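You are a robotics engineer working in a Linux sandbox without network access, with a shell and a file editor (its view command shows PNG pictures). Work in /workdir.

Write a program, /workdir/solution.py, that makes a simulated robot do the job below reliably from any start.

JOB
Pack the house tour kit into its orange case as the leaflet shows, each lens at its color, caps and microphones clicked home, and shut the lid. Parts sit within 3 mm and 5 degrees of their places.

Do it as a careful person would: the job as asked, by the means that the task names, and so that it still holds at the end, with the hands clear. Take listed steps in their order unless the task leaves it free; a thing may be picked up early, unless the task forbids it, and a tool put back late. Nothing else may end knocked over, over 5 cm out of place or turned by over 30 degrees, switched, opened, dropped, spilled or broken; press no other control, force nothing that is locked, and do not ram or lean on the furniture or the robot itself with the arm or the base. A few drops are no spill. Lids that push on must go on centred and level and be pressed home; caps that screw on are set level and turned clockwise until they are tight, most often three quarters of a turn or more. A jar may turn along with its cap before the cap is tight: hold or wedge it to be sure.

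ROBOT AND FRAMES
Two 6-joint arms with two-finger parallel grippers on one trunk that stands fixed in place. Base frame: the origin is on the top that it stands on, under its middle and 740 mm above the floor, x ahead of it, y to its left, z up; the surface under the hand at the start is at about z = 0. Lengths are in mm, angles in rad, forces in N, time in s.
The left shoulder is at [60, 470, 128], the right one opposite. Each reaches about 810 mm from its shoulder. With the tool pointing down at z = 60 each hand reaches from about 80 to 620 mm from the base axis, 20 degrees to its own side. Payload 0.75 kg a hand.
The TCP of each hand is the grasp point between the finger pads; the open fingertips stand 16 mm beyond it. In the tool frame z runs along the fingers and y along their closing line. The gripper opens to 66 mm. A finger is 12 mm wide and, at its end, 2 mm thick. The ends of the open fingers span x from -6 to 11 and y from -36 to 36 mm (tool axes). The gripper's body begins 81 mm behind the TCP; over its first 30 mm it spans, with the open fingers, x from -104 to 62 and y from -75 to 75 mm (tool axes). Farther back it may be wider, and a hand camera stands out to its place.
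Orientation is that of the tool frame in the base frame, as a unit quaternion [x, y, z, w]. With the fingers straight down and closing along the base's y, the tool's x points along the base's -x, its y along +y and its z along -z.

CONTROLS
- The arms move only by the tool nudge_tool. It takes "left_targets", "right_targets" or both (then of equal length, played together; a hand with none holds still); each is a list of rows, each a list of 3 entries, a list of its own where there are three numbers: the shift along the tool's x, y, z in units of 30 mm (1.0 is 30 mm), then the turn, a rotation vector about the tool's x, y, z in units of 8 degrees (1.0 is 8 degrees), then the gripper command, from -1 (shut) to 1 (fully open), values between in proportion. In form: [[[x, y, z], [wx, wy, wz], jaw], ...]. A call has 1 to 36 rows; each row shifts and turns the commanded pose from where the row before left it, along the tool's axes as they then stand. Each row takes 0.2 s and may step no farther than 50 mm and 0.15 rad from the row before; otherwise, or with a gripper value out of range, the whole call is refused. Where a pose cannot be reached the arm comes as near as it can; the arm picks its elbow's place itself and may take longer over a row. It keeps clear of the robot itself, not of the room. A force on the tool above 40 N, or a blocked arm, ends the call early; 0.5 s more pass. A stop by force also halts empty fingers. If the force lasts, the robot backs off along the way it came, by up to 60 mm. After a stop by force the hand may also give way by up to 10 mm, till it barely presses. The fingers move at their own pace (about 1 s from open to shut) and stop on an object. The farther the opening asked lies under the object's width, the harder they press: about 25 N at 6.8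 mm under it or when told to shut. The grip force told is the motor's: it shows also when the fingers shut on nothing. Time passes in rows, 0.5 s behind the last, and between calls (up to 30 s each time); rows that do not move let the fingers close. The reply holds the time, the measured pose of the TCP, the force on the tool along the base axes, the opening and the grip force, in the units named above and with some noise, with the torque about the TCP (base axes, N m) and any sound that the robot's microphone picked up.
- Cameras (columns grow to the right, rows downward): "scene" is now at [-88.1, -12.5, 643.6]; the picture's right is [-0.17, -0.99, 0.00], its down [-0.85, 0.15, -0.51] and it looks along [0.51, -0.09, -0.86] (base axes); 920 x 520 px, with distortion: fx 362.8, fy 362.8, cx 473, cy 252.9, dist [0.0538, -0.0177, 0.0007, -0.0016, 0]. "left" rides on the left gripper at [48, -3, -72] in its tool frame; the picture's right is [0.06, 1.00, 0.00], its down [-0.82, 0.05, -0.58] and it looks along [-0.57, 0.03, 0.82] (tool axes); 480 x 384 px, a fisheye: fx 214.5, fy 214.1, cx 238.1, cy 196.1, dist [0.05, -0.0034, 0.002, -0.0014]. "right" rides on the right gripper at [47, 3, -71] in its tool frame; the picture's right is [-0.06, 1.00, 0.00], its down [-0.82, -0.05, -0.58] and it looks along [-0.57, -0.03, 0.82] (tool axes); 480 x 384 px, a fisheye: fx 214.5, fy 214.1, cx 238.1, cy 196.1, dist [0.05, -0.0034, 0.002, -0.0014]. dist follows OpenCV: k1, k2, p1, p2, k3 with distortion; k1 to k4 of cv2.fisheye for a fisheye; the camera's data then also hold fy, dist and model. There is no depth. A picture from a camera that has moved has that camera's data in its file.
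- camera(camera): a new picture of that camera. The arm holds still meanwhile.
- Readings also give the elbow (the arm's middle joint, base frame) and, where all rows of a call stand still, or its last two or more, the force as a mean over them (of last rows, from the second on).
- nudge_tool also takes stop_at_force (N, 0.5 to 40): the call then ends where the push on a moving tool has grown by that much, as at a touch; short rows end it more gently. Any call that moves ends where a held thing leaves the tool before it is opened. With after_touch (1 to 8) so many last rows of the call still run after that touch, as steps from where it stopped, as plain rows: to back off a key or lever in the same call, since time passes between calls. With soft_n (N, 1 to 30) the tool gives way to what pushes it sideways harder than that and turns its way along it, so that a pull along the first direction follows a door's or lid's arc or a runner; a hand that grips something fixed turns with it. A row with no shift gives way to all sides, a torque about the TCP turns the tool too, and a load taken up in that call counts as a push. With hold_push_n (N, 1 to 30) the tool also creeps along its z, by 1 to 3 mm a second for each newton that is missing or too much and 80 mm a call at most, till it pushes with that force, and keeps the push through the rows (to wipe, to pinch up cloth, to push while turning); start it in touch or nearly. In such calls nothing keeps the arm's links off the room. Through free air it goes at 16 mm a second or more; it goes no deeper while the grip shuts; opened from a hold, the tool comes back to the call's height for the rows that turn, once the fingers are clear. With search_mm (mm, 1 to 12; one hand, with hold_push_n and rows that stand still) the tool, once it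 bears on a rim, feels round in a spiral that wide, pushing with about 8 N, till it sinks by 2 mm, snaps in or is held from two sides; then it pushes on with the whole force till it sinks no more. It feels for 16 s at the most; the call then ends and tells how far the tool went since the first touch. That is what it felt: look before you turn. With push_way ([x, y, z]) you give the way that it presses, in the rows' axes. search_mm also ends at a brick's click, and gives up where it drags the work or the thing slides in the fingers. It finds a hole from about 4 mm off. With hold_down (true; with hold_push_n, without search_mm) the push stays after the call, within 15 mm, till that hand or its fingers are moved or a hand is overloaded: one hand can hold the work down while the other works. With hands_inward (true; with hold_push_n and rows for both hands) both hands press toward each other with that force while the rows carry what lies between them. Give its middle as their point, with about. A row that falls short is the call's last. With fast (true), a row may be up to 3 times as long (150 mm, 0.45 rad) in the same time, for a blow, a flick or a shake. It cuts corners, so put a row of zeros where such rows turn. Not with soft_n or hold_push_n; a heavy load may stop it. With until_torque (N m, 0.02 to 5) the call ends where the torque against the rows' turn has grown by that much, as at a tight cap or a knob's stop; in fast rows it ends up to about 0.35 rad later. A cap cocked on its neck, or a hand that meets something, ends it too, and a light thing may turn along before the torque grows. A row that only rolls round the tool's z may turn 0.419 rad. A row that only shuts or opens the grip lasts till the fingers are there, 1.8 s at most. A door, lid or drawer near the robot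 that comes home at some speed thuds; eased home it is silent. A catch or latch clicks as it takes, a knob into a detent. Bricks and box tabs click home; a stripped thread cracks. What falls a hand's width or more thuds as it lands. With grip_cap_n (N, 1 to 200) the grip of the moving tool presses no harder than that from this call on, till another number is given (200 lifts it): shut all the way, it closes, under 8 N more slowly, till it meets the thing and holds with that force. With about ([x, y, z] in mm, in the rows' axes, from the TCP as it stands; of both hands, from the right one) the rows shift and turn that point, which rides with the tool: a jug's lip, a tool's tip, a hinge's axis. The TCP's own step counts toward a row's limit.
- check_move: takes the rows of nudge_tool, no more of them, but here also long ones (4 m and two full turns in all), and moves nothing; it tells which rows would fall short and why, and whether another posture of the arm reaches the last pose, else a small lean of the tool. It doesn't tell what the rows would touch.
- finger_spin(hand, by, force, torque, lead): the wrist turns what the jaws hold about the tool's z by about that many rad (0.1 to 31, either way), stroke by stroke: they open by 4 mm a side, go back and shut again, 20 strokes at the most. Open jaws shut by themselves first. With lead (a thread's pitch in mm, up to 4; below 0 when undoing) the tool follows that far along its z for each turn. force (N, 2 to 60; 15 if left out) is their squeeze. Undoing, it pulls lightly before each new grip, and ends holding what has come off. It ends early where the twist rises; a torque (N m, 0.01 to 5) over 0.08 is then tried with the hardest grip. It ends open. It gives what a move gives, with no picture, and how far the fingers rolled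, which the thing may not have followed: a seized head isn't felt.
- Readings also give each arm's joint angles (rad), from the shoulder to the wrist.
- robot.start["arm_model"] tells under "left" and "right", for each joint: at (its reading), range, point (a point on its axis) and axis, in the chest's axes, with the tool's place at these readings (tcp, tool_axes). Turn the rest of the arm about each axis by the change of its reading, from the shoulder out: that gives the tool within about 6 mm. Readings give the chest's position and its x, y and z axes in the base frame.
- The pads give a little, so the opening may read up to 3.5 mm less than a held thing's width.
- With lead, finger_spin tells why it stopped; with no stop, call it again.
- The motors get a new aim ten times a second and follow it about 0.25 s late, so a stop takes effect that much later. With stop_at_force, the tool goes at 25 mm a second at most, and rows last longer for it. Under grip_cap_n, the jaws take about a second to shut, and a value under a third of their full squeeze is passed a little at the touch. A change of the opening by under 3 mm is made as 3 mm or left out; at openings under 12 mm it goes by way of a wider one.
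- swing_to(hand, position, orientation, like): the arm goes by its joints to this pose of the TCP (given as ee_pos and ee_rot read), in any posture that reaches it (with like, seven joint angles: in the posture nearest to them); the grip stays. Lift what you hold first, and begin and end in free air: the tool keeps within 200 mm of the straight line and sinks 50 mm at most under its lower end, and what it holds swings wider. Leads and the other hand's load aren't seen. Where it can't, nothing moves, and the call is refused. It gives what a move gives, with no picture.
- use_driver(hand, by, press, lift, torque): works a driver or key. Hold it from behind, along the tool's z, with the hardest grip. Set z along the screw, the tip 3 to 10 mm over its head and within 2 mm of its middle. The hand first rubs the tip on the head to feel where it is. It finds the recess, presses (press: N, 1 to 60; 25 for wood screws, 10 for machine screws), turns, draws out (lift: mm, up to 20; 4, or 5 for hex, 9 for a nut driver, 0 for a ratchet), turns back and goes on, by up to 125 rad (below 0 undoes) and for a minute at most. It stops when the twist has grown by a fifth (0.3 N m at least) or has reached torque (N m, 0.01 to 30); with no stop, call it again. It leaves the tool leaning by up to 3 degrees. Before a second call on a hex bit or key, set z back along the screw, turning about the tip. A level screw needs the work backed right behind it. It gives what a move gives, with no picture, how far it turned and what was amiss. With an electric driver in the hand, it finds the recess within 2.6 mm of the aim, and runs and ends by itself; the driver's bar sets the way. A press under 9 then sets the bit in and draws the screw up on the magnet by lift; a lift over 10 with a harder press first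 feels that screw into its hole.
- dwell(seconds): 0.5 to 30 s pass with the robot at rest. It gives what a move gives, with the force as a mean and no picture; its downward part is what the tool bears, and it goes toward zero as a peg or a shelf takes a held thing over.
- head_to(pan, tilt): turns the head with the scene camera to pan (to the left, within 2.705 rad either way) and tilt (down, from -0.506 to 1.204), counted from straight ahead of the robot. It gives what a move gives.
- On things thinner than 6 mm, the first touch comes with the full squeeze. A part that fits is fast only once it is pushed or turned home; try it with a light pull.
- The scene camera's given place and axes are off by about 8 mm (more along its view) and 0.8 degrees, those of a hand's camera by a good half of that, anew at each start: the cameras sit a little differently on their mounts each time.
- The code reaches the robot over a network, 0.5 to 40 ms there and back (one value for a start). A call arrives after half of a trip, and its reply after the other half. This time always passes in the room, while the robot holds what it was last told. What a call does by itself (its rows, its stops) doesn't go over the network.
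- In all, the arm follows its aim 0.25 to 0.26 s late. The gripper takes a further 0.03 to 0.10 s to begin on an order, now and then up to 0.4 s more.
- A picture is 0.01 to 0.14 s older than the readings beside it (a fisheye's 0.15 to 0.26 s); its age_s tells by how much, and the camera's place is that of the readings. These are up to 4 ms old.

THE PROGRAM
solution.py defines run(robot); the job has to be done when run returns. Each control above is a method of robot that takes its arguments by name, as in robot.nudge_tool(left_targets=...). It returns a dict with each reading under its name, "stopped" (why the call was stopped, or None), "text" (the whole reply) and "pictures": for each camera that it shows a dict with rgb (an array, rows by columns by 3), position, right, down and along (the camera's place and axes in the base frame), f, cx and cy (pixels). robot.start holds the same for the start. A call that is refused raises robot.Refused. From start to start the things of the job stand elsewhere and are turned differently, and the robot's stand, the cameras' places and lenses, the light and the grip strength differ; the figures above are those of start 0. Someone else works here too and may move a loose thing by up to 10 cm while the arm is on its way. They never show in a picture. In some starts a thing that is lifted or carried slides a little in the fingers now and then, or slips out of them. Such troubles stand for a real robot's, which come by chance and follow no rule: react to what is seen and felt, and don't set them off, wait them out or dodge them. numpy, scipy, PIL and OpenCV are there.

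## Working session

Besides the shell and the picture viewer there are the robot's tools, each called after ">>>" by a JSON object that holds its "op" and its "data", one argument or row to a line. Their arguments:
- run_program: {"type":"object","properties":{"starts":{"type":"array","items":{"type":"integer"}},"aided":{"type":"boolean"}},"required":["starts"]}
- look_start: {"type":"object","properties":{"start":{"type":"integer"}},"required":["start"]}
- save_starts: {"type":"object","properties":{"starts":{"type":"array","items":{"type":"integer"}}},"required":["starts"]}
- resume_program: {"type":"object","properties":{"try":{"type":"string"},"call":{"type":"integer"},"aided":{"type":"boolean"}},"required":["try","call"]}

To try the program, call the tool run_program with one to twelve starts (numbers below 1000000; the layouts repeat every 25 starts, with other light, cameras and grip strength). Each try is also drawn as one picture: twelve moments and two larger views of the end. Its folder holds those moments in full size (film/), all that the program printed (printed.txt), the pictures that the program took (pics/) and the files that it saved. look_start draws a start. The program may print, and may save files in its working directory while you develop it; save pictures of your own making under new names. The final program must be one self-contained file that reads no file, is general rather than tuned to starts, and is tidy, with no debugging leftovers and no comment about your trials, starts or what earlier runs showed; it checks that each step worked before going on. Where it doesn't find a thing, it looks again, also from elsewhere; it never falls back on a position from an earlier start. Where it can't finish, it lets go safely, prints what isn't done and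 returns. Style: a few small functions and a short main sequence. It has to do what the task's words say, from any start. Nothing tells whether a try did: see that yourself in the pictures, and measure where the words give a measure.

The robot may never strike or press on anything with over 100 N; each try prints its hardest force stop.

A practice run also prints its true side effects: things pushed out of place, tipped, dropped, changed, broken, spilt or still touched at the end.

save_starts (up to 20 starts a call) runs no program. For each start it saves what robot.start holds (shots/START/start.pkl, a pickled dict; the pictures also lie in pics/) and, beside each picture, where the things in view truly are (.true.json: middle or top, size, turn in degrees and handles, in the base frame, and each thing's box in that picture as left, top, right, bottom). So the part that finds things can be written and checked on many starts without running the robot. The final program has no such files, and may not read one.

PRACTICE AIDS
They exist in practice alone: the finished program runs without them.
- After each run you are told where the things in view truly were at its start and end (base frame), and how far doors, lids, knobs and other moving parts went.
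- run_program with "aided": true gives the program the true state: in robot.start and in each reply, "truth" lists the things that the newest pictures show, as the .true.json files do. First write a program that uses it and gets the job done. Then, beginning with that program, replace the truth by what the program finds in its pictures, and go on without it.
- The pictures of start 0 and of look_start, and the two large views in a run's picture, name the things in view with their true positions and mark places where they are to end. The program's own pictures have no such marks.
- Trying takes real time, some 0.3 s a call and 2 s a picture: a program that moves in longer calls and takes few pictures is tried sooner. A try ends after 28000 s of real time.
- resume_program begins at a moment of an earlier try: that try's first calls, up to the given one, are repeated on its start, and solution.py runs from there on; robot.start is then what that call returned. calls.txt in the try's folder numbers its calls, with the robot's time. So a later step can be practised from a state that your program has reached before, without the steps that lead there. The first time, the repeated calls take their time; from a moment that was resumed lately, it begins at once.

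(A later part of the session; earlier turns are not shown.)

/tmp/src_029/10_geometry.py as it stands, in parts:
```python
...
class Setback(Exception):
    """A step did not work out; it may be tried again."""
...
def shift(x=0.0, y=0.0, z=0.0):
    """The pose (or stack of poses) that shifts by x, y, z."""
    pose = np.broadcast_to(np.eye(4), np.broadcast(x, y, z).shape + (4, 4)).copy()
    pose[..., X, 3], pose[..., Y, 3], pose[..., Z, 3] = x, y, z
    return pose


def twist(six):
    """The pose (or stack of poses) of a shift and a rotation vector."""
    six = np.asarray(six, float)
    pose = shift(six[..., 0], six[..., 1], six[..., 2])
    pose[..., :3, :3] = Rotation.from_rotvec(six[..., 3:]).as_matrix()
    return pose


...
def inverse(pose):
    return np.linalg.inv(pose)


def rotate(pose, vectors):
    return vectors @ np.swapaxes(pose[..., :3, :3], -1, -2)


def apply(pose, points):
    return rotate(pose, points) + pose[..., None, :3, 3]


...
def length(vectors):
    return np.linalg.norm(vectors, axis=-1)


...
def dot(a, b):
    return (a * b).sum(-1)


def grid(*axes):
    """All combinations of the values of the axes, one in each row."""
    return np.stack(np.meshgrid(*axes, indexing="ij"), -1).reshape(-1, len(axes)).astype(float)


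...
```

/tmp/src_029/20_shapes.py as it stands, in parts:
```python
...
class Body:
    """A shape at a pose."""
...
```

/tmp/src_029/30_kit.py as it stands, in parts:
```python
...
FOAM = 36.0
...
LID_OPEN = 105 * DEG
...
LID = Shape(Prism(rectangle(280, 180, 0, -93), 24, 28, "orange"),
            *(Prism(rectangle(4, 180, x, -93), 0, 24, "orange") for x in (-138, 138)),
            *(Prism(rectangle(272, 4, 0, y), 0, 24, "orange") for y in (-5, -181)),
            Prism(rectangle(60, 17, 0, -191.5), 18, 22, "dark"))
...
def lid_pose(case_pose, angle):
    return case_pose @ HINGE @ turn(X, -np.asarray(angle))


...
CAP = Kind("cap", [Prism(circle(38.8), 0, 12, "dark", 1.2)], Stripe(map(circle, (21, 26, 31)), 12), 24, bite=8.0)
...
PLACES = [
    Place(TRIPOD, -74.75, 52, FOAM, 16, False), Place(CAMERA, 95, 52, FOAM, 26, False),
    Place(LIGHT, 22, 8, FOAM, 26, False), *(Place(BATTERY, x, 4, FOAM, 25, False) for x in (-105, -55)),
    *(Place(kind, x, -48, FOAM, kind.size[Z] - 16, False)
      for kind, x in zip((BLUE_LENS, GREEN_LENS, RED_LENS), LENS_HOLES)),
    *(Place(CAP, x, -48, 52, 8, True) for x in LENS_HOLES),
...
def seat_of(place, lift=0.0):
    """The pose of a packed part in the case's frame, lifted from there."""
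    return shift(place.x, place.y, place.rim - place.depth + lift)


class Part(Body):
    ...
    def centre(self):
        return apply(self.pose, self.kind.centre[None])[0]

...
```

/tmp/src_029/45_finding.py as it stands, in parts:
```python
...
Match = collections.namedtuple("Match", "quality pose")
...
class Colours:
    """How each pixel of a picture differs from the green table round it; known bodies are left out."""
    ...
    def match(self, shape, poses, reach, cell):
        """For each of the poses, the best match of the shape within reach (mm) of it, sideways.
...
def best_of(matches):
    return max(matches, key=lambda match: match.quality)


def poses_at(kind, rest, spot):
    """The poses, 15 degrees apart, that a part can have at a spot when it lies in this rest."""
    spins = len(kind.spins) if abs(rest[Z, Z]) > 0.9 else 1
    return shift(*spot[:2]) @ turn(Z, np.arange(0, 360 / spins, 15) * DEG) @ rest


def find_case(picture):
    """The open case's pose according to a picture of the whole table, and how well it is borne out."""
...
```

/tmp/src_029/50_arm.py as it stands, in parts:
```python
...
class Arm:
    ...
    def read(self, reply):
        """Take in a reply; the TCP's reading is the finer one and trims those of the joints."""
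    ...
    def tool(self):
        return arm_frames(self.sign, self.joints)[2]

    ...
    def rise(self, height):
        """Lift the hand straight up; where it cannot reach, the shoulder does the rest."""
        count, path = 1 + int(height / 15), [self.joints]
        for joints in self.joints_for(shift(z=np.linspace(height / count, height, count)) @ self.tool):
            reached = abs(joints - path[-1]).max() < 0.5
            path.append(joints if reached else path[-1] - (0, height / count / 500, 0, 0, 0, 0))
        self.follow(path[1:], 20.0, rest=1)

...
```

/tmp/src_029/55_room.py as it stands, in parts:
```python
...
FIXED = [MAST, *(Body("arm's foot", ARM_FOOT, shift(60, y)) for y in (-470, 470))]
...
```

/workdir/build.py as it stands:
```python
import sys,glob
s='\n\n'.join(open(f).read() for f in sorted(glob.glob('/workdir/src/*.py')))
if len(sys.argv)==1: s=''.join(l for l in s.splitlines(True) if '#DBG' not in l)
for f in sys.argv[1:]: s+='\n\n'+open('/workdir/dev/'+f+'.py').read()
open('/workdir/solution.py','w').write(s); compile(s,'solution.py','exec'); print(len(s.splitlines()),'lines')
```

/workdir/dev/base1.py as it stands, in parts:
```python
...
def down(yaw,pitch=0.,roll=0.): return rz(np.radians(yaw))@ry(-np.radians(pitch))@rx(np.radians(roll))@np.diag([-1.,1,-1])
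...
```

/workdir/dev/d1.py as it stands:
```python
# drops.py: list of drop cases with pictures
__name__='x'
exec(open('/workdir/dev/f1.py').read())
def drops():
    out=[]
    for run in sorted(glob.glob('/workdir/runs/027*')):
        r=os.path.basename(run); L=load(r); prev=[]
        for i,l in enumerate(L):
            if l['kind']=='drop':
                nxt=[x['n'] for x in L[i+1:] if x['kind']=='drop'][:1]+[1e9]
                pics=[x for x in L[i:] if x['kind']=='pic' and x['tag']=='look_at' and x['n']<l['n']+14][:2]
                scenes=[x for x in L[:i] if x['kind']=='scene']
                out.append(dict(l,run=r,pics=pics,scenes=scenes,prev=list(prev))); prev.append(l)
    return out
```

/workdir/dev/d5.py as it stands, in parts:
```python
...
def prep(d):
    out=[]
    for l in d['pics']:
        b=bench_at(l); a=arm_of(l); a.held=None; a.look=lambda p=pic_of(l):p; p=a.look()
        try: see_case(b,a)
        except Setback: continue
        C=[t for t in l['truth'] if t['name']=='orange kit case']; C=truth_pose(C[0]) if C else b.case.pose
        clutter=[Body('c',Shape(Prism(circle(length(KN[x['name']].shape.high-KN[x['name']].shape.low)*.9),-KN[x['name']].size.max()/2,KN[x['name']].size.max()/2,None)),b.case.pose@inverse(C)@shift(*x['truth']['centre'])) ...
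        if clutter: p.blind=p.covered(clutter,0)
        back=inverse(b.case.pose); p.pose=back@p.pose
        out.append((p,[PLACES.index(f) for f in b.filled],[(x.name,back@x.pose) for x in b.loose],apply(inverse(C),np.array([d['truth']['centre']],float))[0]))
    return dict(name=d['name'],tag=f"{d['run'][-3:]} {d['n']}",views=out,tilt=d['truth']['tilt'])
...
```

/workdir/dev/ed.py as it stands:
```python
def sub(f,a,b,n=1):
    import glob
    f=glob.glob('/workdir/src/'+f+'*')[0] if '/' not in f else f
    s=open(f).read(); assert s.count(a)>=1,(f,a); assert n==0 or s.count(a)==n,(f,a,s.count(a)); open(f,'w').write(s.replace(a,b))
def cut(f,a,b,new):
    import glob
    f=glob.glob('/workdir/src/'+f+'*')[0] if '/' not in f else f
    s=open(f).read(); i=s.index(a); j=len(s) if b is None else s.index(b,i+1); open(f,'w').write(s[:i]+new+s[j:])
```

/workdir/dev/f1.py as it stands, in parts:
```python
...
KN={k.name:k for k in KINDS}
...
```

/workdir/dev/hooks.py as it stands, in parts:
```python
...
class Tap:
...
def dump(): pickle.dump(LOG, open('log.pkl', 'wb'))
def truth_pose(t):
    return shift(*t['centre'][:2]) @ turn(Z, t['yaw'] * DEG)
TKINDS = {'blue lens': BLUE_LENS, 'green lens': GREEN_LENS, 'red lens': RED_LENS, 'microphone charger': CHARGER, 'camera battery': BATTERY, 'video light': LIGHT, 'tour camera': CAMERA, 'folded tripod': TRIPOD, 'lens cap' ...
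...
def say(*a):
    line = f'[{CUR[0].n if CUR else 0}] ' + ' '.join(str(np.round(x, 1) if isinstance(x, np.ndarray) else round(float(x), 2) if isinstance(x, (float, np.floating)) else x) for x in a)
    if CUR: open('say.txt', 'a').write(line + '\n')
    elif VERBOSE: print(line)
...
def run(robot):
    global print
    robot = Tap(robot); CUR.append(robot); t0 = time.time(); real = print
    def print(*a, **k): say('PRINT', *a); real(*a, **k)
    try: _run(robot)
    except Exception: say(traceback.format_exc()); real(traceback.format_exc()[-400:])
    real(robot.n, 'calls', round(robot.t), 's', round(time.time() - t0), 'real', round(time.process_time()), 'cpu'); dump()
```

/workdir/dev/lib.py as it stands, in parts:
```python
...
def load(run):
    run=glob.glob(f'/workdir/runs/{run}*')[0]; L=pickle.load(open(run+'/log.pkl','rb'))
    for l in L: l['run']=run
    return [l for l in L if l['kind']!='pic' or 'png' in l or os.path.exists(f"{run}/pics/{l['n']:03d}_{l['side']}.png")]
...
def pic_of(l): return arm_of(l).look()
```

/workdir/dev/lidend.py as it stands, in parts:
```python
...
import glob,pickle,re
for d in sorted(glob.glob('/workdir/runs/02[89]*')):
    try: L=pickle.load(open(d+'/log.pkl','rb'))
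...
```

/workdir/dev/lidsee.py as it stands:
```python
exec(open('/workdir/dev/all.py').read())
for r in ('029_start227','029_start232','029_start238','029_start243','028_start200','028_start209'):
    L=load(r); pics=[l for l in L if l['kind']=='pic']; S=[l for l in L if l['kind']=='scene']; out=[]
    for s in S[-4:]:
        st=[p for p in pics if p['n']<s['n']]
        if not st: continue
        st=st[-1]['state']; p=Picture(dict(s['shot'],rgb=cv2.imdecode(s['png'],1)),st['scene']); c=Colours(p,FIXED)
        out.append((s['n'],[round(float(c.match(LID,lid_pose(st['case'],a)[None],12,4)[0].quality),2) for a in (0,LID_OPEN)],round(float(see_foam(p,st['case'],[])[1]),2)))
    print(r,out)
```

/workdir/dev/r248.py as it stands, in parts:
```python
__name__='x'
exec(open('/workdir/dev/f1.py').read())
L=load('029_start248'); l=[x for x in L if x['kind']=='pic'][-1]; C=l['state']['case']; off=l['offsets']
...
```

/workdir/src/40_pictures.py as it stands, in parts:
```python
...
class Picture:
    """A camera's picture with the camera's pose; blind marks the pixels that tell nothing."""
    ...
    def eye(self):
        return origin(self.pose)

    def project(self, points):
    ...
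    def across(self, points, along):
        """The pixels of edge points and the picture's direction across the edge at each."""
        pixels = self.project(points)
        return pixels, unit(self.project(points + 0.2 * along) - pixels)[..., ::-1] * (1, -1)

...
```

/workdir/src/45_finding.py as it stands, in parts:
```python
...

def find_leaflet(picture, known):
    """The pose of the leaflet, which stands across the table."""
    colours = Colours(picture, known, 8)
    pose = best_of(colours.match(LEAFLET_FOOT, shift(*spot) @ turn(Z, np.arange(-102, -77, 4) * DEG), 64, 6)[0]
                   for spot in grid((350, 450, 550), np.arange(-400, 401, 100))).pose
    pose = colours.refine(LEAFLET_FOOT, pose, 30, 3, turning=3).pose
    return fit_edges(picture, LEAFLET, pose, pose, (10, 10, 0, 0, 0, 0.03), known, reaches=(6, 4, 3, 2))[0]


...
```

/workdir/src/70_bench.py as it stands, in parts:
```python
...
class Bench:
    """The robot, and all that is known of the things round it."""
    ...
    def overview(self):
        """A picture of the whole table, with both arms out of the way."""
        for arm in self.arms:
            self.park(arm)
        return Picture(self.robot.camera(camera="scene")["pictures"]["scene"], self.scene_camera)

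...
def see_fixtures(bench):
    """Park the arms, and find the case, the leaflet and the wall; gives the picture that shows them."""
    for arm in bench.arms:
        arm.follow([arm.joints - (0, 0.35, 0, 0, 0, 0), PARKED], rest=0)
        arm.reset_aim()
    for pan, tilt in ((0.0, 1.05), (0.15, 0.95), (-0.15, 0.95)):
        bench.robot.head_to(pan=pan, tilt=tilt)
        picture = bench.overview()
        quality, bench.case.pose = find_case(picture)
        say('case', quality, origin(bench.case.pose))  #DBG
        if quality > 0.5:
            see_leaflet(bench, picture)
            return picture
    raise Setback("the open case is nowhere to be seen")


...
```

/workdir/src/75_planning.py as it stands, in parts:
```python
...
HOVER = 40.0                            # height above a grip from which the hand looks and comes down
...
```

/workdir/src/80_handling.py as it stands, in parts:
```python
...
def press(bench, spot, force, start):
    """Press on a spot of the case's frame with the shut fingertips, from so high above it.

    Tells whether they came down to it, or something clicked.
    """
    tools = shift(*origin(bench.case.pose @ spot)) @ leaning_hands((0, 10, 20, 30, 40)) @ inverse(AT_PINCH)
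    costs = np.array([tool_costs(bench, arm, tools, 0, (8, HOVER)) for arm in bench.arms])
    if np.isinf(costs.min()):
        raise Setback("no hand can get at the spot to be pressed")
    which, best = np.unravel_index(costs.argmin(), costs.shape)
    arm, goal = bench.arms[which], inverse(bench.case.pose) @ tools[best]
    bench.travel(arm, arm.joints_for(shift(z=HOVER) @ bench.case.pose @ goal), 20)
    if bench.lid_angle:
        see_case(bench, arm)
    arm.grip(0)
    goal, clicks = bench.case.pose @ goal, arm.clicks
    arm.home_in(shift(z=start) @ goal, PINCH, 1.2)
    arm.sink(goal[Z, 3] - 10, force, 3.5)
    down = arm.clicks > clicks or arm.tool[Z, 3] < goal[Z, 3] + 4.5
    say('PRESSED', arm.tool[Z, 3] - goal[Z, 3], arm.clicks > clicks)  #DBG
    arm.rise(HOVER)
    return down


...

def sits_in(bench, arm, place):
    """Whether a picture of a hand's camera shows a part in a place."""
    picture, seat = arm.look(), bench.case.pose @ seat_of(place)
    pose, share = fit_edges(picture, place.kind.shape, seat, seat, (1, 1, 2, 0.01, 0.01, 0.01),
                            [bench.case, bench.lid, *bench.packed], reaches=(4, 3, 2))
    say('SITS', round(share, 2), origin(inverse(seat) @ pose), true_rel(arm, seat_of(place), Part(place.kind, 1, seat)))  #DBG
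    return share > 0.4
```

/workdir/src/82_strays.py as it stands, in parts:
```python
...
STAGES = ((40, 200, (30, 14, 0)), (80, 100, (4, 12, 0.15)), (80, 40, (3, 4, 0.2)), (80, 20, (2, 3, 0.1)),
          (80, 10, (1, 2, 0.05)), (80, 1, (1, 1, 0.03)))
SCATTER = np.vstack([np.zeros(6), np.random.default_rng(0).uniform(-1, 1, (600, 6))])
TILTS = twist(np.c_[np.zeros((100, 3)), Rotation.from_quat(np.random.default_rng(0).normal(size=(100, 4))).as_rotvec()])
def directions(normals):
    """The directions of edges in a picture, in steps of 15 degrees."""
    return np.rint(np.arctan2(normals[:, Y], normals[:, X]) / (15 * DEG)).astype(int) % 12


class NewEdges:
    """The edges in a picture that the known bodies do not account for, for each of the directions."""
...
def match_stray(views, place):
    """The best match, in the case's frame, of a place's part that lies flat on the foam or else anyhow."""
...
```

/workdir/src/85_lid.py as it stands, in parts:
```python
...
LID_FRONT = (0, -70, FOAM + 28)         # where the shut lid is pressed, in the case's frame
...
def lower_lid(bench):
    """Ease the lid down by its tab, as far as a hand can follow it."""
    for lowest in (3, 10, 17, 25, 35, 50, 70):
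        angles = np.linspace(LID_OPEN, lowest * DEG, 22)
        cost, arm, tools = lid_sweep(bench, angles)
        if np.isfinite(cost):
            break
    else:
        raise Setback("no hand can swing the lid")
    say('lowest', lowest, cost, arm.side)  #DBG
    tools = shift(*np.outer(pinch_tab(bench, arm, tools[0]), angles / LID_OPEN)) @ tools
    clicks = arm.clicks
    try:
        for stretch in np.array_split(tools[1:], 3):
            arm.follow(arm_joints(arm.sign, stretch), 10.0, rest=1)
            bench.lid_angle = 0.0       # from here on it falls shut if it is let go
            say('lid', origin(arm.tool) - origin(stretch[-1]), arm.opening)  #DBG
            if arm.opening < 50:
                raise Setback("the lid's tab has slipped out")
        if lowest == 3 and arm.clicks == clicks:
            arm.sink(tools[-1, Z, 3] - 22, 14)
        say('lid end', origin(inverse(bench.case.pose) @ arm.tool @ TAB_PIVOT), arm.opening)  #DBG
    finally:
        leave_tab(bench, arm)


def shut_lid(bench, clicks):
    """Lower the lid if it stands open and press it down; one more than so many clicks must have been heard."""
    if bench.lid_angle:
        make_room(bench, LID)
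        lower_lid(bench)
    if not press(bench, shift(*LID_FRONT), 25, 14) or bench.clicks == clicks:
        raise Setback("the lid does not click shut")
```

```bash
cd /workdir && cat > /tmp/e.py <<'E'
exec(open('/workdir/dev/ed.py').read())
sub('80','''    Tells whether they came down to it, or something clicked.
''','''    Gives how far above it they were stopped.
''')
sub('80','''    goal, clicks = bench.case.pose @ goal, arm.clicks
''','''    goal = bench.case.pose @ goal
''')
cut('80','''    down = arm.clicks > clicks''','def sits_in','''    left = arm.tool[Z, 3] - goal[Z, 3]
    say('PRESSED', left, bench.clicks)  #DBG
    arm.rise(HOVER)
    return left


def press_home(bench, place):
    """Press a part down into its place; tells whether it went home."""
    clicks = bench.clicks
    for force in (25, 30) if place.clicks else (8, 14):
        left = press(bench, seat_of(place, place.kind.size[Z]), force, place.depth / 2 + 7)
        if bench.clicks > clicks if place.clicks else abs(left) < 5:
            return True
    return False


''')
sub('85','''    if not press(bench, shift(*LID_FRONT), 25, 14) or bench.clicks == clicks:''','''    if press(bench, shift(*LID_FRONT), 25, 14) > 5 or bench.clicks == clicks:''')
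sub('85','''            bench.lid_angle = 0.0       # from here on it falls shut if it is let go
''','')
sub('85','''                raise Setback("the lid's tab has slipped out")
''','''                raise Setback("the lid's tab has slipped out")
            bench.lid_angle = 0.0       # from here on it falls shut if it is let go
''')
sub('70','''    picture = bench.overview()
    quality, pose = find_case(picture)
    say('survey\'''','''    picture = bench.overview()
    if not bench.empty:
        bench.lid_angle = find_lid(picture, bench.case.pose)
    quality, pose = find_case(picture)
    say('survey\'''')
sub('45','''def find_leaflet(''','''def find_lid(picture, case_pose):
    """The lid's angle according to a picture of the whole table: it either stands open or is down."""
    colours = Colours(picture, FIXED)
    return max((0.0, LID_OPEN), key=lambda angle: colours.match(LID, lid_pose(case_pose, angle)[None], 40, 4)[0].quality)


def find_leaflet(''')
E
python3 /tmp/e.py && python3 build.py hooks && sed -i 's/\[None\],12,4)/[None],40,4)/' dev/lidsee.py && OMP_NUM_THREADS=1 python3 dev/lidsee.py; ls /tmp/strays.pkl; grep -l "strays.pkl" dev/*.py; cat dev/f1.py | head -20; grep -h -A1 "stray " runs/029*/say.txt | grep -B1 truth | grep -v "^--" | paste - - | sed 's/  */ /g' | cut -c1-200 | head -70
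```

```text
2323 lines
029_start227 [(1366, [0.66, 0.96], 0.65), (1528, [0.88, 0.5], 0.27), (1535, [0.88, 0.5], 0.27), (1542, [0.88, 0.5], 0.27)]
029_start232 [(913, [0.68, 0.92], 0.58), (1112, [0.91, 0.52], 0.33), (1129, [0.91, 0.52], 0.33), (1148, [0.91, 0.52], 0.33)]
029_start238 [(1694, [0.65, 0.93], 0.74), (1744, [0.8, 0.39], 0.44), (1749, [0.8, 0.39], 0.45), (1754, [0.8, 0.39], 0.33)]
029_start243 [(1023, [0.66, 0.93], 0.63), (1166, [0.9, 0.42], 0.33), (1181, [0.9, 0.42], 0.34), (1196, [0.9, 0.42], 0.33)]
028_start200 []
028_start209 [(420, [0.63, 0.94], 0.8), (440, [0.63, 0.94], 0.8), (441, [0.63, 0.94], 0.8), (737, [0.64, 0.94], 0.61)]
/tmp/strays.pkl
dev/d5.py
dev/d6.py
exec(open('/workdir/dev/all.py').read())
KN={k.name:k for k in KINDS}
def bench_at(l):
    b=Bench.__new__(Bench); s=l['state']; b.case,b.leaflet,b.wall=Body('case',CASE,s['case']),Body('leaflet',LEAFLET,s['leaflet']),Body('wall',WALL,s['wall']); b.lid_angle=s['lid']; b.loose=[]
    for n,q,p,c in s['loose']: b.loose.append(Part(KN[n],q,p)); b.loose[-1].checked=c
    b.filled=[PLACES[i] for i in s['filled']]; return b
if __name__=='__main__':
    l=[l for l in load(sys.argv[1]) if l['kind']=='pic' and l['n']==int(sys.argv[2])][0]; b=bench_at(l); p=pic_of(l)
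    T=[t for t in l['truth'] if t['name']=='video light'][0]; tp=part_pose(T)
    part=min(b.loose,key=lambda q:length(q.centre-T['centre'])); print(part.name,part.quality,part.centre,T); b.loose.remove(part)
    c=Colours(p,b.bodies(),5).within_table()
    for k in (LIGHT,TRIPOD): print(k.name,[round(float(m.quality),2) for m in c.match(k.shape,poses_at(k,k.rests[0],np.array(T['centre'])),30,2.5)[:3]])
    print(c.refine(LIGHT.shape,tp,9,1.5).quality, c.blobs())
    show([overlay(p,[visible_outline(p,LIGHT.shape,tp,[])[0]],s=1.5),overlay(p,[],s=1.5)*0+cv2.resize(np.dstack([length(c.excess)*600*c.open]*3),None,fx=1.5,fy=1.5)[::-1,::-1]],2)
[317] stray 1.02 [-39.4 -42.5 56. ] [0. 0. 1.] E 1 2 0 y-1	[317] truth [([162.0, 181.0, 21.0], 0), ([-37.0, -43.0, 56.0], 0)]
[539] stray 0.31 [-112.3 -42.5 34.9] [ 0.2 -0.4 0.9] E 5 6 -10 y0 TILT	[539] truth [([-105.0, -45.0, 45.0], 134)]
[597] stray 0.52 [-107.5 -44.5 45.7] [ 0.5 0.5 -0.7] E 1 2 -0 y0 TILT	[597] truth [([-105.0, -45.0, 46.0], 134)]
[753] stray 0.56 [ 98. -48.7 36.3] [0.1 1. 0. ] E 4 -1 1 y0 TILT	[753] truth [([99.0, -53.0, 36.0], 90)]
[1291] stray 0.38 [-50.7 -47.8 49.9] [ 0. 0. -1.] E!lens cap 3 3 0 y52 TILT	[1291] truth [([55.0, -17.0, 48.0], 90), ([68.0, -51.0, 46.0], 0)]
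[1352] stray 0.46 [-69.9 46.5 47.9] [-1. 0. 0.] E!folded tripod -0 13 15 y-23 TILT	[1352] truth [([54.0, -16.0, 47.0], 90), ([67.0, -51.0, 45.0], 0)]
[1376] stray 0.63 [ 53.2 -13.9 47.9] [1. 0. 0.] E 2 1 -0 y56 TILT	[1376] truth [([55.0, -16.0, 48.0], 90), ([68.0, -50.0, 46.0], 0)]
[383] stray 0.85 [42.3 10.9 57. ] [0. 0. 1.] E -8 3 -0 y1	[383] truth [([45.0, 18.0, 57.0], 0)]
[574] stray 1.12 [-51. 15. 42.5] [ 0. -1. 0.] E -9 3 -1 y-2	[574] truth [([-48.0, 24.0, 43.0], 90), ([189.0, 150.0, 21.0], 0)]
[893] stray 0.52 [-123.8 8.3 49. ] [-0. 0.4 0.9] E -8 3 -0 y0 TILT	[893] truth [([-224.0, -107.0, 6.0], 0), ([-240.0, 41.0, 6.0], 0), ([-121.0, 16.0, 49.0], 25)]
[1315] stray 0.64 [70.8 -9.5 43. ] [ 0. -1. 0.] E -8 2 -0 y2	[1315] truth [([69.0, -40.0, 46.0], 0), ([73.0, -1.0, 43.0], 90)]
[100] stray 0.69 [104.4 40.3 47.1] [0.3 0.8 0.5] E -7 2 -3 y-31 TILT	[100] truth [([106.0, 47.0, 50.0], 62)]
[128] stray 0.6 [93.5 48.3 54. ] [ 0.3 0.5 -0.8] E -1 3 9 y32 TILT	[128] truth [([96.0, 49.0, 45.0], 46)]
[153] stray 1.01 [90.4 42.6 48.7] [0. 1. 0.3] E -4 2 0 y44 TILT	[153] truth [([92.0, 47.0, 48.0], 75)]
[177] stray 0.57 [92.3 43.6 42.3] [-0. 1. -0.] E -5 1 -3 y47 TILT	[177] truth [([93.0, 49.0, 45.0], 90)]
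[333] stray 1.16 [-54. -19.7 42.5] [0. 1. 0.] E -6 1 -1 y30 TILT	[333] truth [([-53.0, -14.0, 43.0], 90), ([-103.0, 11.0, 32.0], 0)]
[600] stray 0.59 [-42.8 -34.6 42. ] [ 0. 0. -1.] E!green lens 8 -5 5 y0 TILT	[600] truth [([-195.0, -72.0, 6.0], 0), ([-40.0, -29.0, 52.0], 33), ([-364.0, -80.0, 6.0], 0)]
[662] stray 0.91 [71.1 34.6 39.9] [-0.8 0.1 0.5] E!tour camera -15 24 -7 y0 TILT	[662] truth [([-101.0, -41.0, 51.0], 0), ([-274.0, 13.0, 8.0], 0), ([-362.0, -80.0, 7.0], 0)]
[784] stray 0.64 [-13.5 -44.3 58.6] [-0.1 -0.1 1. ] E -6 3 -1 y0	[784] truth [([-102.0, -41.0, 50.0], 0), ([-47.0, -41.0, 50.0], 0), ([-11.0, -38.0, 60.0], 6)]
[286] stray 1.19 [ 26.3 -17.7 57. ] [0. 0. 1.] E -4 1 -0 y0	[286] truth [([27.0, -14.0, 57.0], 0)]
[1088] stray 0.54 [ 72.2 -62.2 58.6] [-0. -0.1 1. ] E -4 -0 -1 y-3	[1088] truth [([255.0, -185.0, 7.0], 90), ([72.0, -58.0, 60.0], 0)]
[1189] stray 0.27 [ 7.1 -48.1 53.7] [ 0.1 -0.6 -0.8] E!lens cap -4 -1 4 y76 TILT	[1189] truth [([67.0, -44.0, 46.0], 0), ([-241.0, -9.0, 14.0], 0)]
[281] stray 0.96 [-78.4 39.2 56. ] [0. 0. 1.] E 3 -2 -12 y5	[281] truth [([165.0, -309.0, 20.0], 0), ([-80.0, 36.0, 68.0], 0)]
[419] stray 1.05 [-50.4 -56.7 42.5] [0. 1. 0.] E 3 0 -0 y85 TILT	[419] truth [([-105.0, 1.0, 31.0], 0), ([-50.0, -60.0, 43.0], 90)]
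[620] stray 0.5 [-55.3 -13.9 63.6] [-0.6 -0.3 0.7] E 4 -0 2 y0 TILT	[620] truth [([-56.0, -18.0, 62.0], 47)]
[952] stray 0.38 [61.3 51.4 29.7] [ 0.3 -0.9 -0.1] E!tour camera 9 35 -1 y74 TILT	[952] truth [([36.0, -69.0, 51.0], 180), ([410.0, -22.0, 8.0], 90)]
[1022] stray 0.54 [ 34.9 -64.2 49.9] [ 0. 0. -1.] E 4 -0 0 y-80 TILT	[1022] truth [([35.0, -68.0, 50.0], 180), ([66.0, -52.0, 46.0], 0)]
[1143] stray 0.49 [59.2 49.7 37.1] [ 0.4 -0.9 -0.1] E!tour camera 6 36 6 y77 TILT	[1143] truth [([59.0, -65.0, 115.0], 1), ([65.0, -51.0, 46.0], 0)]
[1197] stray 0.53 [-104.6 -46.1 49.9] [ 0. 0. -1.] E!lens cap 5 0 0 y73 TILT	[1197] truth [([59.0, -66.0, 115.0], 1), ([66.0, -52.0, 46.0], 0)]
[288] stray 0.7 [82.4 31. 57. ] [0. 0. 1.] E 1 -5 -0 y1	[288] truth [([77.0, 29.0, 57.0], 0)]
[390] stray 0.91 [-101.4 -24.1 42.5] [0. 1. 0.] E 2 -2 -1 y-90 TILT	[390] truth [([-103.0, -26.0, 43.0], 90), ([222.0, -54.0, 19.0], 0)]
[724] stray 0.98 [-39.7 -2.4 53. ] [ 0. -1. 0.] E 2 -3 -0 y0	[724] truth [([-43.0, -4.0, 53.0], 89)]
[749] stray 0.71 [-78.7 -16.6 53. ] [ 0. -1. 0.] E 3 -3 -0 y0	[749] truth [([-81.0, -20.0, 53.0], 90)]
[862] stray 1.0 [ 8.8 9.2 73.3] [-0. 0. 1.] E 2 -3 -1 y0	[862] truth [([6.0, 7.0, 74.0], 0)]
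[886] stray 0.91 [ 9.5 6.2 72.8] [-0. -0.1 1. ] E 0 -2 -1 y0	[886] truth [([8.0, 6.0, 74.0], 0)]
[1113] stray 0.75 [ 13.2 -45.6 42. ] [0. 0. 1.] E!red lens 4 -10 11 y0	[1113] truth [([-270.0, -4.0, 6.0], 0), ([-107.0, -50.0, 50.0], 0), ([-87.0, -23.0, 52.0], 144)]
[1437] stray 0.95 [ 41.3 -68.5 49. ] [0. 0. 1.] E 1 -3 0 y1	[1437] truth [([38.0, -69.0, 49.0], 0)]
[178] stray 0.93 [ 4.6 -36.1 47. ] [ 0. -1. 0.] E -3 -0 0 y-0	[178] truth [([6.0, -33.0, 47.0], 90)]
[478] stray 1.49 [-38.3 -36.2 42.5] [0. 1. 0.] E -0 1 -1 y46 TILT	[478] truth [([-38.0, -36.0, 43.0], 90), ([-104.0, 5.0, 32.0], 0)]
[659] stray 0.55 [-104.2 -44.3 35.2] [0. 0.2 1. ] E 2 2 0 y0	[659] truth [([-104.0, -47.0, 35.0], 0)]
[996] stray 0.82 [-96.5 -73.5 49.5] [ 0.3 -0.4 0.9] E -2 -0 -0 y0 TILT	[996] truth [([-221.0, 36.0, 7.0], 0), ([-327.0, 131.0, 7.0], 0), ([-96.0, -72.0, 50.0], 29)]
[1170] stray 0.57 [-19.1 -75.8 42. ] [ 0. 0. -1.] E -1 0 1 y0 TILT	[1170] truth [([-49.0, -47.0, 49.0], 0), ([-103.0, -48.0, 49.0], 0), ([-19.0, -75.0, 41.0], 0)]
[1269] stray 0.68 [ 44.8 -72.2 56.7] [0.3 0. 1. ] E -2 0 -3 y-1	[1269] truth [([46.0, -70.0, 60.0], 19)]
[107] stray 0.71 [92.8 45.4 57. ] [0. 0. 1.] E 4 -1 0 y2	[107] truth [([92.0, 42.0, 57.0], 0)]
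[258] stray 0.93 [-71.4 12. 56. ] [ 0. 0. -1.] E 4 1 -0 y-29 TILT	[258] truth [([-70.0, 9.0, 56.0], 0), ([179.0, -125.0, 19.0], 0)]
[397] stray 0.6 [-47.4 -46.5 48.8] [ 0.4 -0.8 -0.5] E 2 -1 1 y0 TILT	[397] truth [([-48.0, -48.0, 48.0], 118)]
[421] stray 0.37 [-48.5 -42.5 45.3] [ 0. -0.8 -0.6] E 6 2 -2 y0 TILT	[421] truth [([-46.0, -48.0, 47.0], 121)]
[478] stray 0.67 [-40.5 -38.7 53. ] [ 0. 0. -1.] E 10 -7 6 y0 TILT	[478] truth [([-47.0, -49.0, 47.0], 121)]
[500] stray 0.66 [-52.6 -41.2 39.2] [-0.5 0.1 -0.9] E 7 5 -8 y0 TILT	[500] truth [([-47.0, -48.0, 47.0], 128)]
[569] stray 0.32 [-47.3 -40. 43. ] [-0.6 0.5 0.7] E!blue lens 7 -0 -4 y0 TILT	[569] truth [([416.0, -416.0, -728.0], 180)]
[632] stray 0.29 [-41.4 -40.7 39.4] [-1. 0.1 0.2] E!blue lens 6 -5 -7 y0 TILT	[632] truth [([420.0, -415.0, -727.0], 180)]
[695] stray 0.34 [-50. -40.3 44.6] [-0.3 -0.7 0.7] E!blue lens 7 2 -2 y0 TILT	[695] truth [([416.0, -417.0, -728.0], 180)]
[758] stray 0.41 [-42.1 -36.1 51. ] [0. 0. 1.] E!blue lens 11 -6 4 y0 TILT	[758] truth [([418.0, -420.0, -725.0], 180)]
[480] stray 1.36 [-68.5 -35.7 53. ] [0. 0. 1.] E -2 -3 -1 y0	[480] truth [([-72.0, -35.0, 54.0], 0)]
[710] stray 0.82 [-37.7 -13.5 48.5] [0.5 0.3 0.8] E -2 -3 -3 y0 TILT	[710] truth [([-108.0, -47.0, 50.0], 0), ([-41.0, -13.0, 51.0], 149), ([-546.0, -140.0, 6.0], 0)]
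[868] stray 0.5 [-109.9 -45.5 40.8] [ 0.2 0.2 -1. ] E!blue lens 2 0 5 y0 TILT	[868] truth [([-109.0, -47.0, 51.0], 0), ([67.0, -45.0, 34.0], 154), ([-54.0, -47.0, 51.0], 0)]
[105] stray 0.74 [88.9 27.3 57. ] [0. 0. 1.] E 5 0 1 y1	[105] truth [([88.0, 23.0, 56.0], 0)]
[197] stray 0.87 [59. 16.9 57. ] [0. 0. 1.] E 4 0 0 y1	[197] truth [([58.0, 13.0, 57.0], 0)]
[293] stray 0.85 [-77.3 10.7 56. ] [ 0. 0. -1.] E 4 -1 0 y16 TILT	[293] truth [([349.0, 104.0, 19.0], 0), ([-79.0, 7.0, 56.0], 0)]
[406] stray 0.58 [-48.3 -46.4 46.3] [-0.9 0. 0.4] E 4 -3 -0 y-74 TILT	[406] truth [([-106.0, 1.0, 32.0], 0), ([-52.0, -50.0, 46.0], 59)]
[586] stray 0.65 [-73.2 -27.1 57.4] [-0.4 -0.4 0.8] E 4 0 0 y0 TILT	[586] truth [([-74.0, -31.0, 57.0], 32)]
[759] stray 0.51 [-79.6 -54.8 59.8] [-0.2 -0. -1. ] E 3 0 0 y0 TILT	[759] truth [([-184.0, 91.0, 5.0], 0), ([-105.0, -51.0, 50.0], 0), ([-80.0, -58.0, 60.0], 7)]
[820] stray 0.44 [-109.1 -44.1 41.4] [-0.1 0.3 1. ] E!blue lens 6 5 7 y0	[820] truth [([-50.0, -52.0, 50.0], 0), ([-105.0, -51.0, 50.0], 0), ([-290.0, 85.0, 5.0], 0)]
[213] stray 0.96 [11.4 64.5 53. ] [1. 0. 0.] E -2 1 -1 y20 TILT	[213] truth [([13.0, 63.0, 54.0], 90), ([-102.0, 3.0, 32.0], 0)]
[370] stray 0.86 [-17.9 -27.1 51. ] [0. 0. 1.] E -2 1 -0 y0	[370] truth [([-16.0, -28.0, 51.0], 0)]
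[455] stray 0.32 [ 96.3 -46. 46.7] [0.8 0.4 0.5] E -2 1 2 y0 TILT	[455] truth [([98.0, -47.0, 44.0], 122)]
[515] stray 0.39 [-43.6 -45.7 39.4] [-0.1 0.2 -1. ] E!green lens 5 4 3 y0 TILT	[515] truth [([98.0, -46.0, 44.0], 122)]
[575] stray 0.39 [ 96.5 -44.6 45.4] [-0.8 0.3 0.6] E -2 3 -0 y0 TILT	[575] truth [([98.0, -48.0, 45.0], 122)]
[635] stray 0.35 [ 96.8 -44.5 44.3] [0.7 0.5 0.5] E -2 1 -0 y0 TILT	[635] truth [([98.0, -46.0, 44.0], 122)]
[421] stray 1.13 [-60.9 12.4 42.5] [ 0. -1. 0.] E -3 3 0 y0	[421] truth [([-59.0, 16.0, 42.0], 90), ([-103.0, 8.0, 31.0], 0)]
```

```bash
cd /workdir && cat dev/d5.py; cat > dev/d7.py <<'E'
exec(open('/workdir/dev/f1.py').read().replace("if __name__=='__main__':","if 0:"))
import re
D=[]
for run in sorted(glob.glob('/workdir/runs/'+sys.argv[1]+'*')):
    r=os.path.basename(run); L=load(r); pics=[l for l in L if l['kind']=='pic']; lines=open(run+'/say.txt').read().split('\n'); ns=[]; name=None
    for s in lines:
        m=re.match(r'\[(\d+)\] (\S+) ?(.*)',s)
        if not m: continue
        if m[2]=='MOVE': name=[k for k in KN if m[3].startswith(k)][0]
        if m[2]=='stray': ns.append(int(m[1]))
        if m[2]=='truth':
            i=[j for j,p in enumerate(pics) if p['n']==ns[0]]; 
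            if not i or i[0]+len(ns)>=len(pics): ns=[]; continue
            P=pics[i[0]-1:i[0]+len(ns)]; V=[]; cs=[]
            for l in P:
                nxt=pics[pics.index(l)+1] if 0 else pics[[p['n'] for p in pics].index(l['n'])+1]; C=nxt['state']['case']; p=pic_of(l); p.pose=inverse(C)@p.pose; d=dict(p.__dict__); d['rgb']=np.uint8(d['rgb']); del d['smooth']
                V.append((d,l['state']['filled'],[(n,inverse(C)@T) for n,q,T,c in l['state']['loose']],None))
                T=l['truth']; c=[t for t in T if t['name']=='orange kit case']
                if c: cs+=[(apply(inverse(truth_pose(c[0])),np.array([t['centre']],float))[0],t['tilt']) for t in T if TKINDS.get(t['name']) is KN[name]]
            seats=[apply(seat_of(PLACES[j]),KN[name].centre[None])[0] for j in P[-1]['state']['filled'] if PLACES[j].kind is KN[name]]
            cs=[(c,t) for c,t in cs if abs(c[0])<145 and abs(c[1])<100 and 20<c[2]<100 and all(length(c-x)>5 for x in seats)]
            D.append(dict(name=name,tag=r[-3:]+'_%d'%ns[0],views=V,c=cs[-1][0] if cs else None,tilt=cs[-1][1] if cs else None)); ns=[]
pickle.dump(D,open(sys.argv[2],'wb')); print(len(D),sum(d['c'] is not None for d in D))
E
OMP_NUM_THREADS=1 python3 dev/d7.py 029 /tmp/strays2.pkl; ls -la /tmp/strays*.pkl
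```

```text
exec(open('/workdir/dev/d1.py').read()); exec(open('/workdir/dev/stray.py').read())
from multiprocessing import Pool; __name__='__main__'
def prep(d):
    out=[]
    for l in d['pics']:
        b=bench_at(l); a=arm_of(l); a.held=None; a.look=lambda p=pic_of(l):p; p=a.look()
        try: see_case(b,a)
        except Setback: continue
        C=[t for t in l['truth'] if t['name']=='orange kit case']; C=truth_pose(C[0]) if C else b.case.pose
        clutter=[Body('c',Shape(Prism(circle(length(KN[x['name']].shape.high-KN[x['name']].shape.low)*.9),-KN[x['name']].size.max()/2,KN[x['name']].size.max()/2,None)),b.case.pose@inverse(C)@shift(*x['truth']['centre'])) for x in d['prev'] if length(np.subtract(x['truth']['centre'],d['truth']['centre']))>45 and (x['name']==d['name'] or KN[x['name']].round==KN[d['name']].round)]
        if clutter: p.blind=p.covered(clutter,0)
        back=inverse(b.case.pose); p.pose=back@p.pose
        out.append((p,[PLACES.index(f) for f in b.filled],[(x.name,back@x.pose) for x in b.loose],apply(inverse(C),np.array([d['truth']['centre']],float))[0]))
    return dict(name=d['name'],tag=f"{d['run'][-3:]} {d['n']}",views=out,tilt=d['truth']['tilt'])
if not os.path.exists('/tmp/strays.pkl'):
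    D=[prep(d) for d in drops() if d['pics'] and d['truth']['foot_top_z'][0]>5]
    for d in D: d['views']=[(v[0].__dict__,)+v[1:] for v in d['views']]
    pickle.dump(D,open('/tmp/strays.pkl','wb'))
D=pickle.load(open('/tmp/strays.pkl','rb'))
def views_of(d,hide=None):
    V=[]
    for pd,filled,loose,c in d['views']:
        p=Picture.__new__(Picture); p.__dict__.update(pd); p.blind=p.covered([hide],4) if hide else p.blind; b=Bench.__new__(Bench); b.filled=[PLACES[i] for i in filled]
        V.append(NewEdges(p,[Body('f',b.filled_foam,np.eye(4)),Body('l',LID,lid_pose(np.eye(4),LID_OPEN))]+[Body(n,KN[n].shape,T) for n,T in loose]))
    return V
def one(i):
    d=D[i]; V=views_of(d)
    if len(V)<2: return None
    c=d['views'][0][3]; t0=time.time(); k=KN[d['name']]
    M=find_stray(V,k,[s for s in grid(np.arange(-110,111,55),(-55,0,55)) if length(s-c[:2])<RAD])
    m=M[0]; e=apply(m.pose,k.centre[None])[0]-c; n=sum(v.picture.sees(apply(m.pose,k.shape.outline(origin(inverse(m.pose)@v.picture.pose))[0])).sum() for v in V)
    ratio=RATIO; full=sum(len(k.shape.outline(origin(inverse(m.pose)@v.picture.pose))[0]) for v in V); neg=''
    if os.environ.get('NEG'):
        W=views_of(d,Body('x',k.shape,m.pose)); w=find_stray(W,k,[s for s in grid(np.arange(-110,111,55),(-55,0,55)) if length(s-c[:2])<RAD+30])[0]; neg=f" NEG {w.quality:.0f} {w.quality/sum(len(k.shape.outline(origin(inverse(w.pose)@v.picture.pose))[0]) for v in W):.2f}"
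    im=np.hstack([cv2.resize(overlay(v.picture,[visible_outline(v.picture,k.shape,m.pose,[])[0]],s=1.5,crop=(c,75),gamma=.7),(300,300)) for v in V]).copy(); cv2.putText(im,f"{i} {m.quality:.0f}",(3,14),0,.5,(255,255,0),2)
    return f"{i} {d['name'][:7]} q{m.quality:.0f} {m.quality/full:.2f} r{ratio:.2f}{neg} err {e.round().astype(int)} tilt {np.arccos(m.pose[2,2])/DEG:.0f}/{d['tilt']}"+(' BAD' if length(e)>6 else ''),im
RAD=float(os.environ.get('RAD',70)); P.update(eval('dict('+os.environ.get('P','')+')'))
if len(sys.argv)>1:
    with Pool(2) as pool: R=[r for r in pool.map(one,eval(sys.argv[1]),1) if r]
    print('\n'.join(r[0] for r in R if 'BAD' in r[0] or os.environ.get('ALL'))); print(sum('BAD' in r[0] for r in R),'bad of',len(R)); show([r[1] for r in R if 'BAD' in r[0] or os.environ.get("ALL")],3)
71 62
-rw-r--r-- 1 agent agent 412314593 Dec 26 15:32 /tmp/strays.pkl
-rw-r--r-- 1 agent agent 219728330 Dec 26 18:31 /tmp/strays2.pkl
```

```bash
cd /workdir && cat > dev/stray2.py <<'E'
PP=dict(shrink=2.0,jit=(3,3,3,3,2,1),free=1,tilt=0.78,old=0,vis=1); PP.update(eval('dict('+os.environ.get('P','')+')'))
def relief(filled):
    heights = np.zeros((400, 500))
    heights[110:290, 110:390] = FOAM
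    for place in PLACES:
        for solid in place.kind.shape.solids[::-1]:
            corners = apply(seat_of(place), solid.corners)
            outline = cv2.convexHull(np.int32(np.rint(corners[:, :2] + (250, 200))))
            inside = cv2.fillConvexPoly(np.zeros(heights.shape, np.uint8), outline, 1) > 0
            if place in filled:
                heights[inside] = corners[:, Z].max()
            elif place.kind is not CAP:
                heights[inside] = np.minimum(heights[inside], corners[:, Z].min())
    return heights
def core_of(kind):
    e = kind.shape.prisms[0].edges; e = e[::1 + len(e) // 60]
    p = e[:, :3] + e[:, 12:] * (e[:, 6:9] + e[:, 9:12]) / (1 + dot(e[:, 6:9], e[:, 9:12]))[:, None]
    return kind.middle + (p - kind.middle) * (1 - 2 * PP['shrink'] / kind.size)
def drops(heights, core, poses):
    x, y, z = np.moveaxis(apply(poses, core), -1, 0)
    return (z - heights[np.int32(y + 200.5).clip(0, 399), np.int32(x + 250.5).clip(0, 499)]).min(-1) - PP['shrink']
def support2(self, shape, pose, moves, count):
    points, along = self.outline(shape, pose)
    every = 1 + len(points) // count
    points, along = apply(pose, points[::every]), rotate(pose, along[::every])
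    moved = apply(moves, points)
    column, row = np.moveaxis(np.rint(self.picture.project(moved)).astype(int), -1, 0)
    height, width = self.picture.blind.shape
    layer = directions(self.picture.across(points, along)[1])
    return (self.evidence[layer, row.clip(0, height - 1), column.clip(0, width - 1)] * (moved[..., Z] > FOAM - 3 if PP['vis'] else 1)).sum(-1) * every
def narrow2(views, kind, poses, freedom, heights):
    core = core_of(kind)
    for n, (count, kept, spread) in enumerate(STAGES):
        six = SCATTER * freedom * np.repeat((spread[0], PP['jit'][n], spread[2]), (2, 1, 3))
        twists, matches = twist(six), []
        for pose in poses:
            pivot = shift(*apply(pose, kind.centre[None])[0])
            moves = pivot @ twists @ inverse(pivot)
            if n < len(STAGES) - PP['free']:
                moves[:, Z, 3] += six[:, Z] - drops(heights, core, moves @ pose)
            support = sum(support2(view, kind.shape, pose, moves, count) for view in views)
            matches.append(Match(support.max(), moves[support.argmax()] @ pose))
        poses = [match.pose for match in sorted(matches, key=lambda match: -match.quality)[:kept]]
    return best_of(matches)
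def match2(views, place, filled):
    heights = relief(filled)
    kind, spots = place.kind, shift(*grid(np.arange(-110, 111, 55), (-55, 0, 55), [FOAM]).T)[:, None]
    flat = (spots @ np.vstack([poses_at(kind, rest, (0, 0)) for rest in kind.rests])).reshape(-1, 4, 4)
    tilted = (spots @ shift(z=kind.size.min() / 2) @ TILTS @ shift(*-kind.middle)).reshape(-1, 4, 4)
    return [Match(4 * s / sum(len(view.outline(kind.shape, pose)[0]) for view in views), pose) for s, pose in (narrow2(views, kind, [*flat, *tilted, seat_of(place)], 1, heights), narrow2(views, kind, flat, (1, 1, 0, 0, 0, 1), heights))]
E
cat > dev/d8.py <<'E'
exec(open('/workdir/dev/f1.py').read().replace("if __name__=='__main__':","if 0:")); exec(open('/workdir/dev/stray2.py').read())
from multiprocessing import Pool
D=pickle.load(open('/tmp/strays2.pkl','rb'))
def views_of(d):
    V=[]
    for pd,filled,loose,c in d['views']:
        p=Picture.__new__(Picture); p.__dict__.update(pd); p.rgb=np.float32(p.rgb); b=Bench.__new__(Bench); b.filled=[PLACES[i] for i in filled]
        V.append(NewEdges(p,[Body('f',b.filled_foam,np.eye(4)),Body('l',LID,lid_pose(np.eye(4),LID_OPEN))]+[Body(n,KN[n].shape,T) for n,T in loose]))
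    return V,b.filled
def one(i):
    d=D[i]; V,filled=views_of(d); V=V[:3]; k=KN[d['name']]; t0=time.time(); place=([p for p in PLACES if p.kind is k and p not in filled] or [p for p in PLACES if p.kind is k])[0]
    M=[match_stray(V,place)] if PP['old'] else match2(V,place,filled)
    return dict(i=i,name=k.name,tag=d['tag'],tilt=d['tilt'],t=time.time()-t0,M=[(m.quality,m.pose,None if d['c'] is None else length(apply(m.pose,k.centre[None])[0]-d['c'])) for m in M])
if __name__=='__main__':
    with Pool(2) as pool: R=pool.map(one,eval(sys.argv[1]),1)
    pickle.dump(R,open('/tmp/res_'+sys.argv[2]+'.pkl','wb')); ok=0; out=[]
    for r in R:
        M=r['M']; q,T,e=M[0] if len(M)==1 else max([(M[0][0]*PP['tilt'],)+M[0][1:],M[1]],key=lambda m:m[0])
        ok+=e is not None and e<5; out.append(f"{r['i']}{r['name'][:3]} {q:.2f} {'NEG' if e is None else '' if e<5 else 'BAD%.0f'%e}")
    print(' | '.join(out)); print(ok,'ok',np.mean([r['t'] for r in R]))
E
export OMP_NUM_THREADS=1; time (P="old=1" python3 dev/d8.py 'range(71)' old)
```

```text
Still running in the background as job /tmp/bash_jobs.1000/c2e11716502b (pid 13098).
```

```bash
cd /workdir && export OMP_NUM_THREADS=1; time (python3 dev/d8.py 'range(71)' new)
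```

```text
Still running in the background as job /tmp/bash_jobs.1000/fee8c1e42922 (pid 13123).
```

```bash
cd /workdir && sed -i "s/round(time.process_time()), 'cpu'); dump()/round(time.process_time()), 'cpu', __import__('resource').getrusage(0).ru_maxrss >> 10, 'MB'); dump()/" dev/hooks.py && python3 build.py hooks && python3 -m pyflakes solution.py 2>/dev/null | head
```

```text
2323 lines
```

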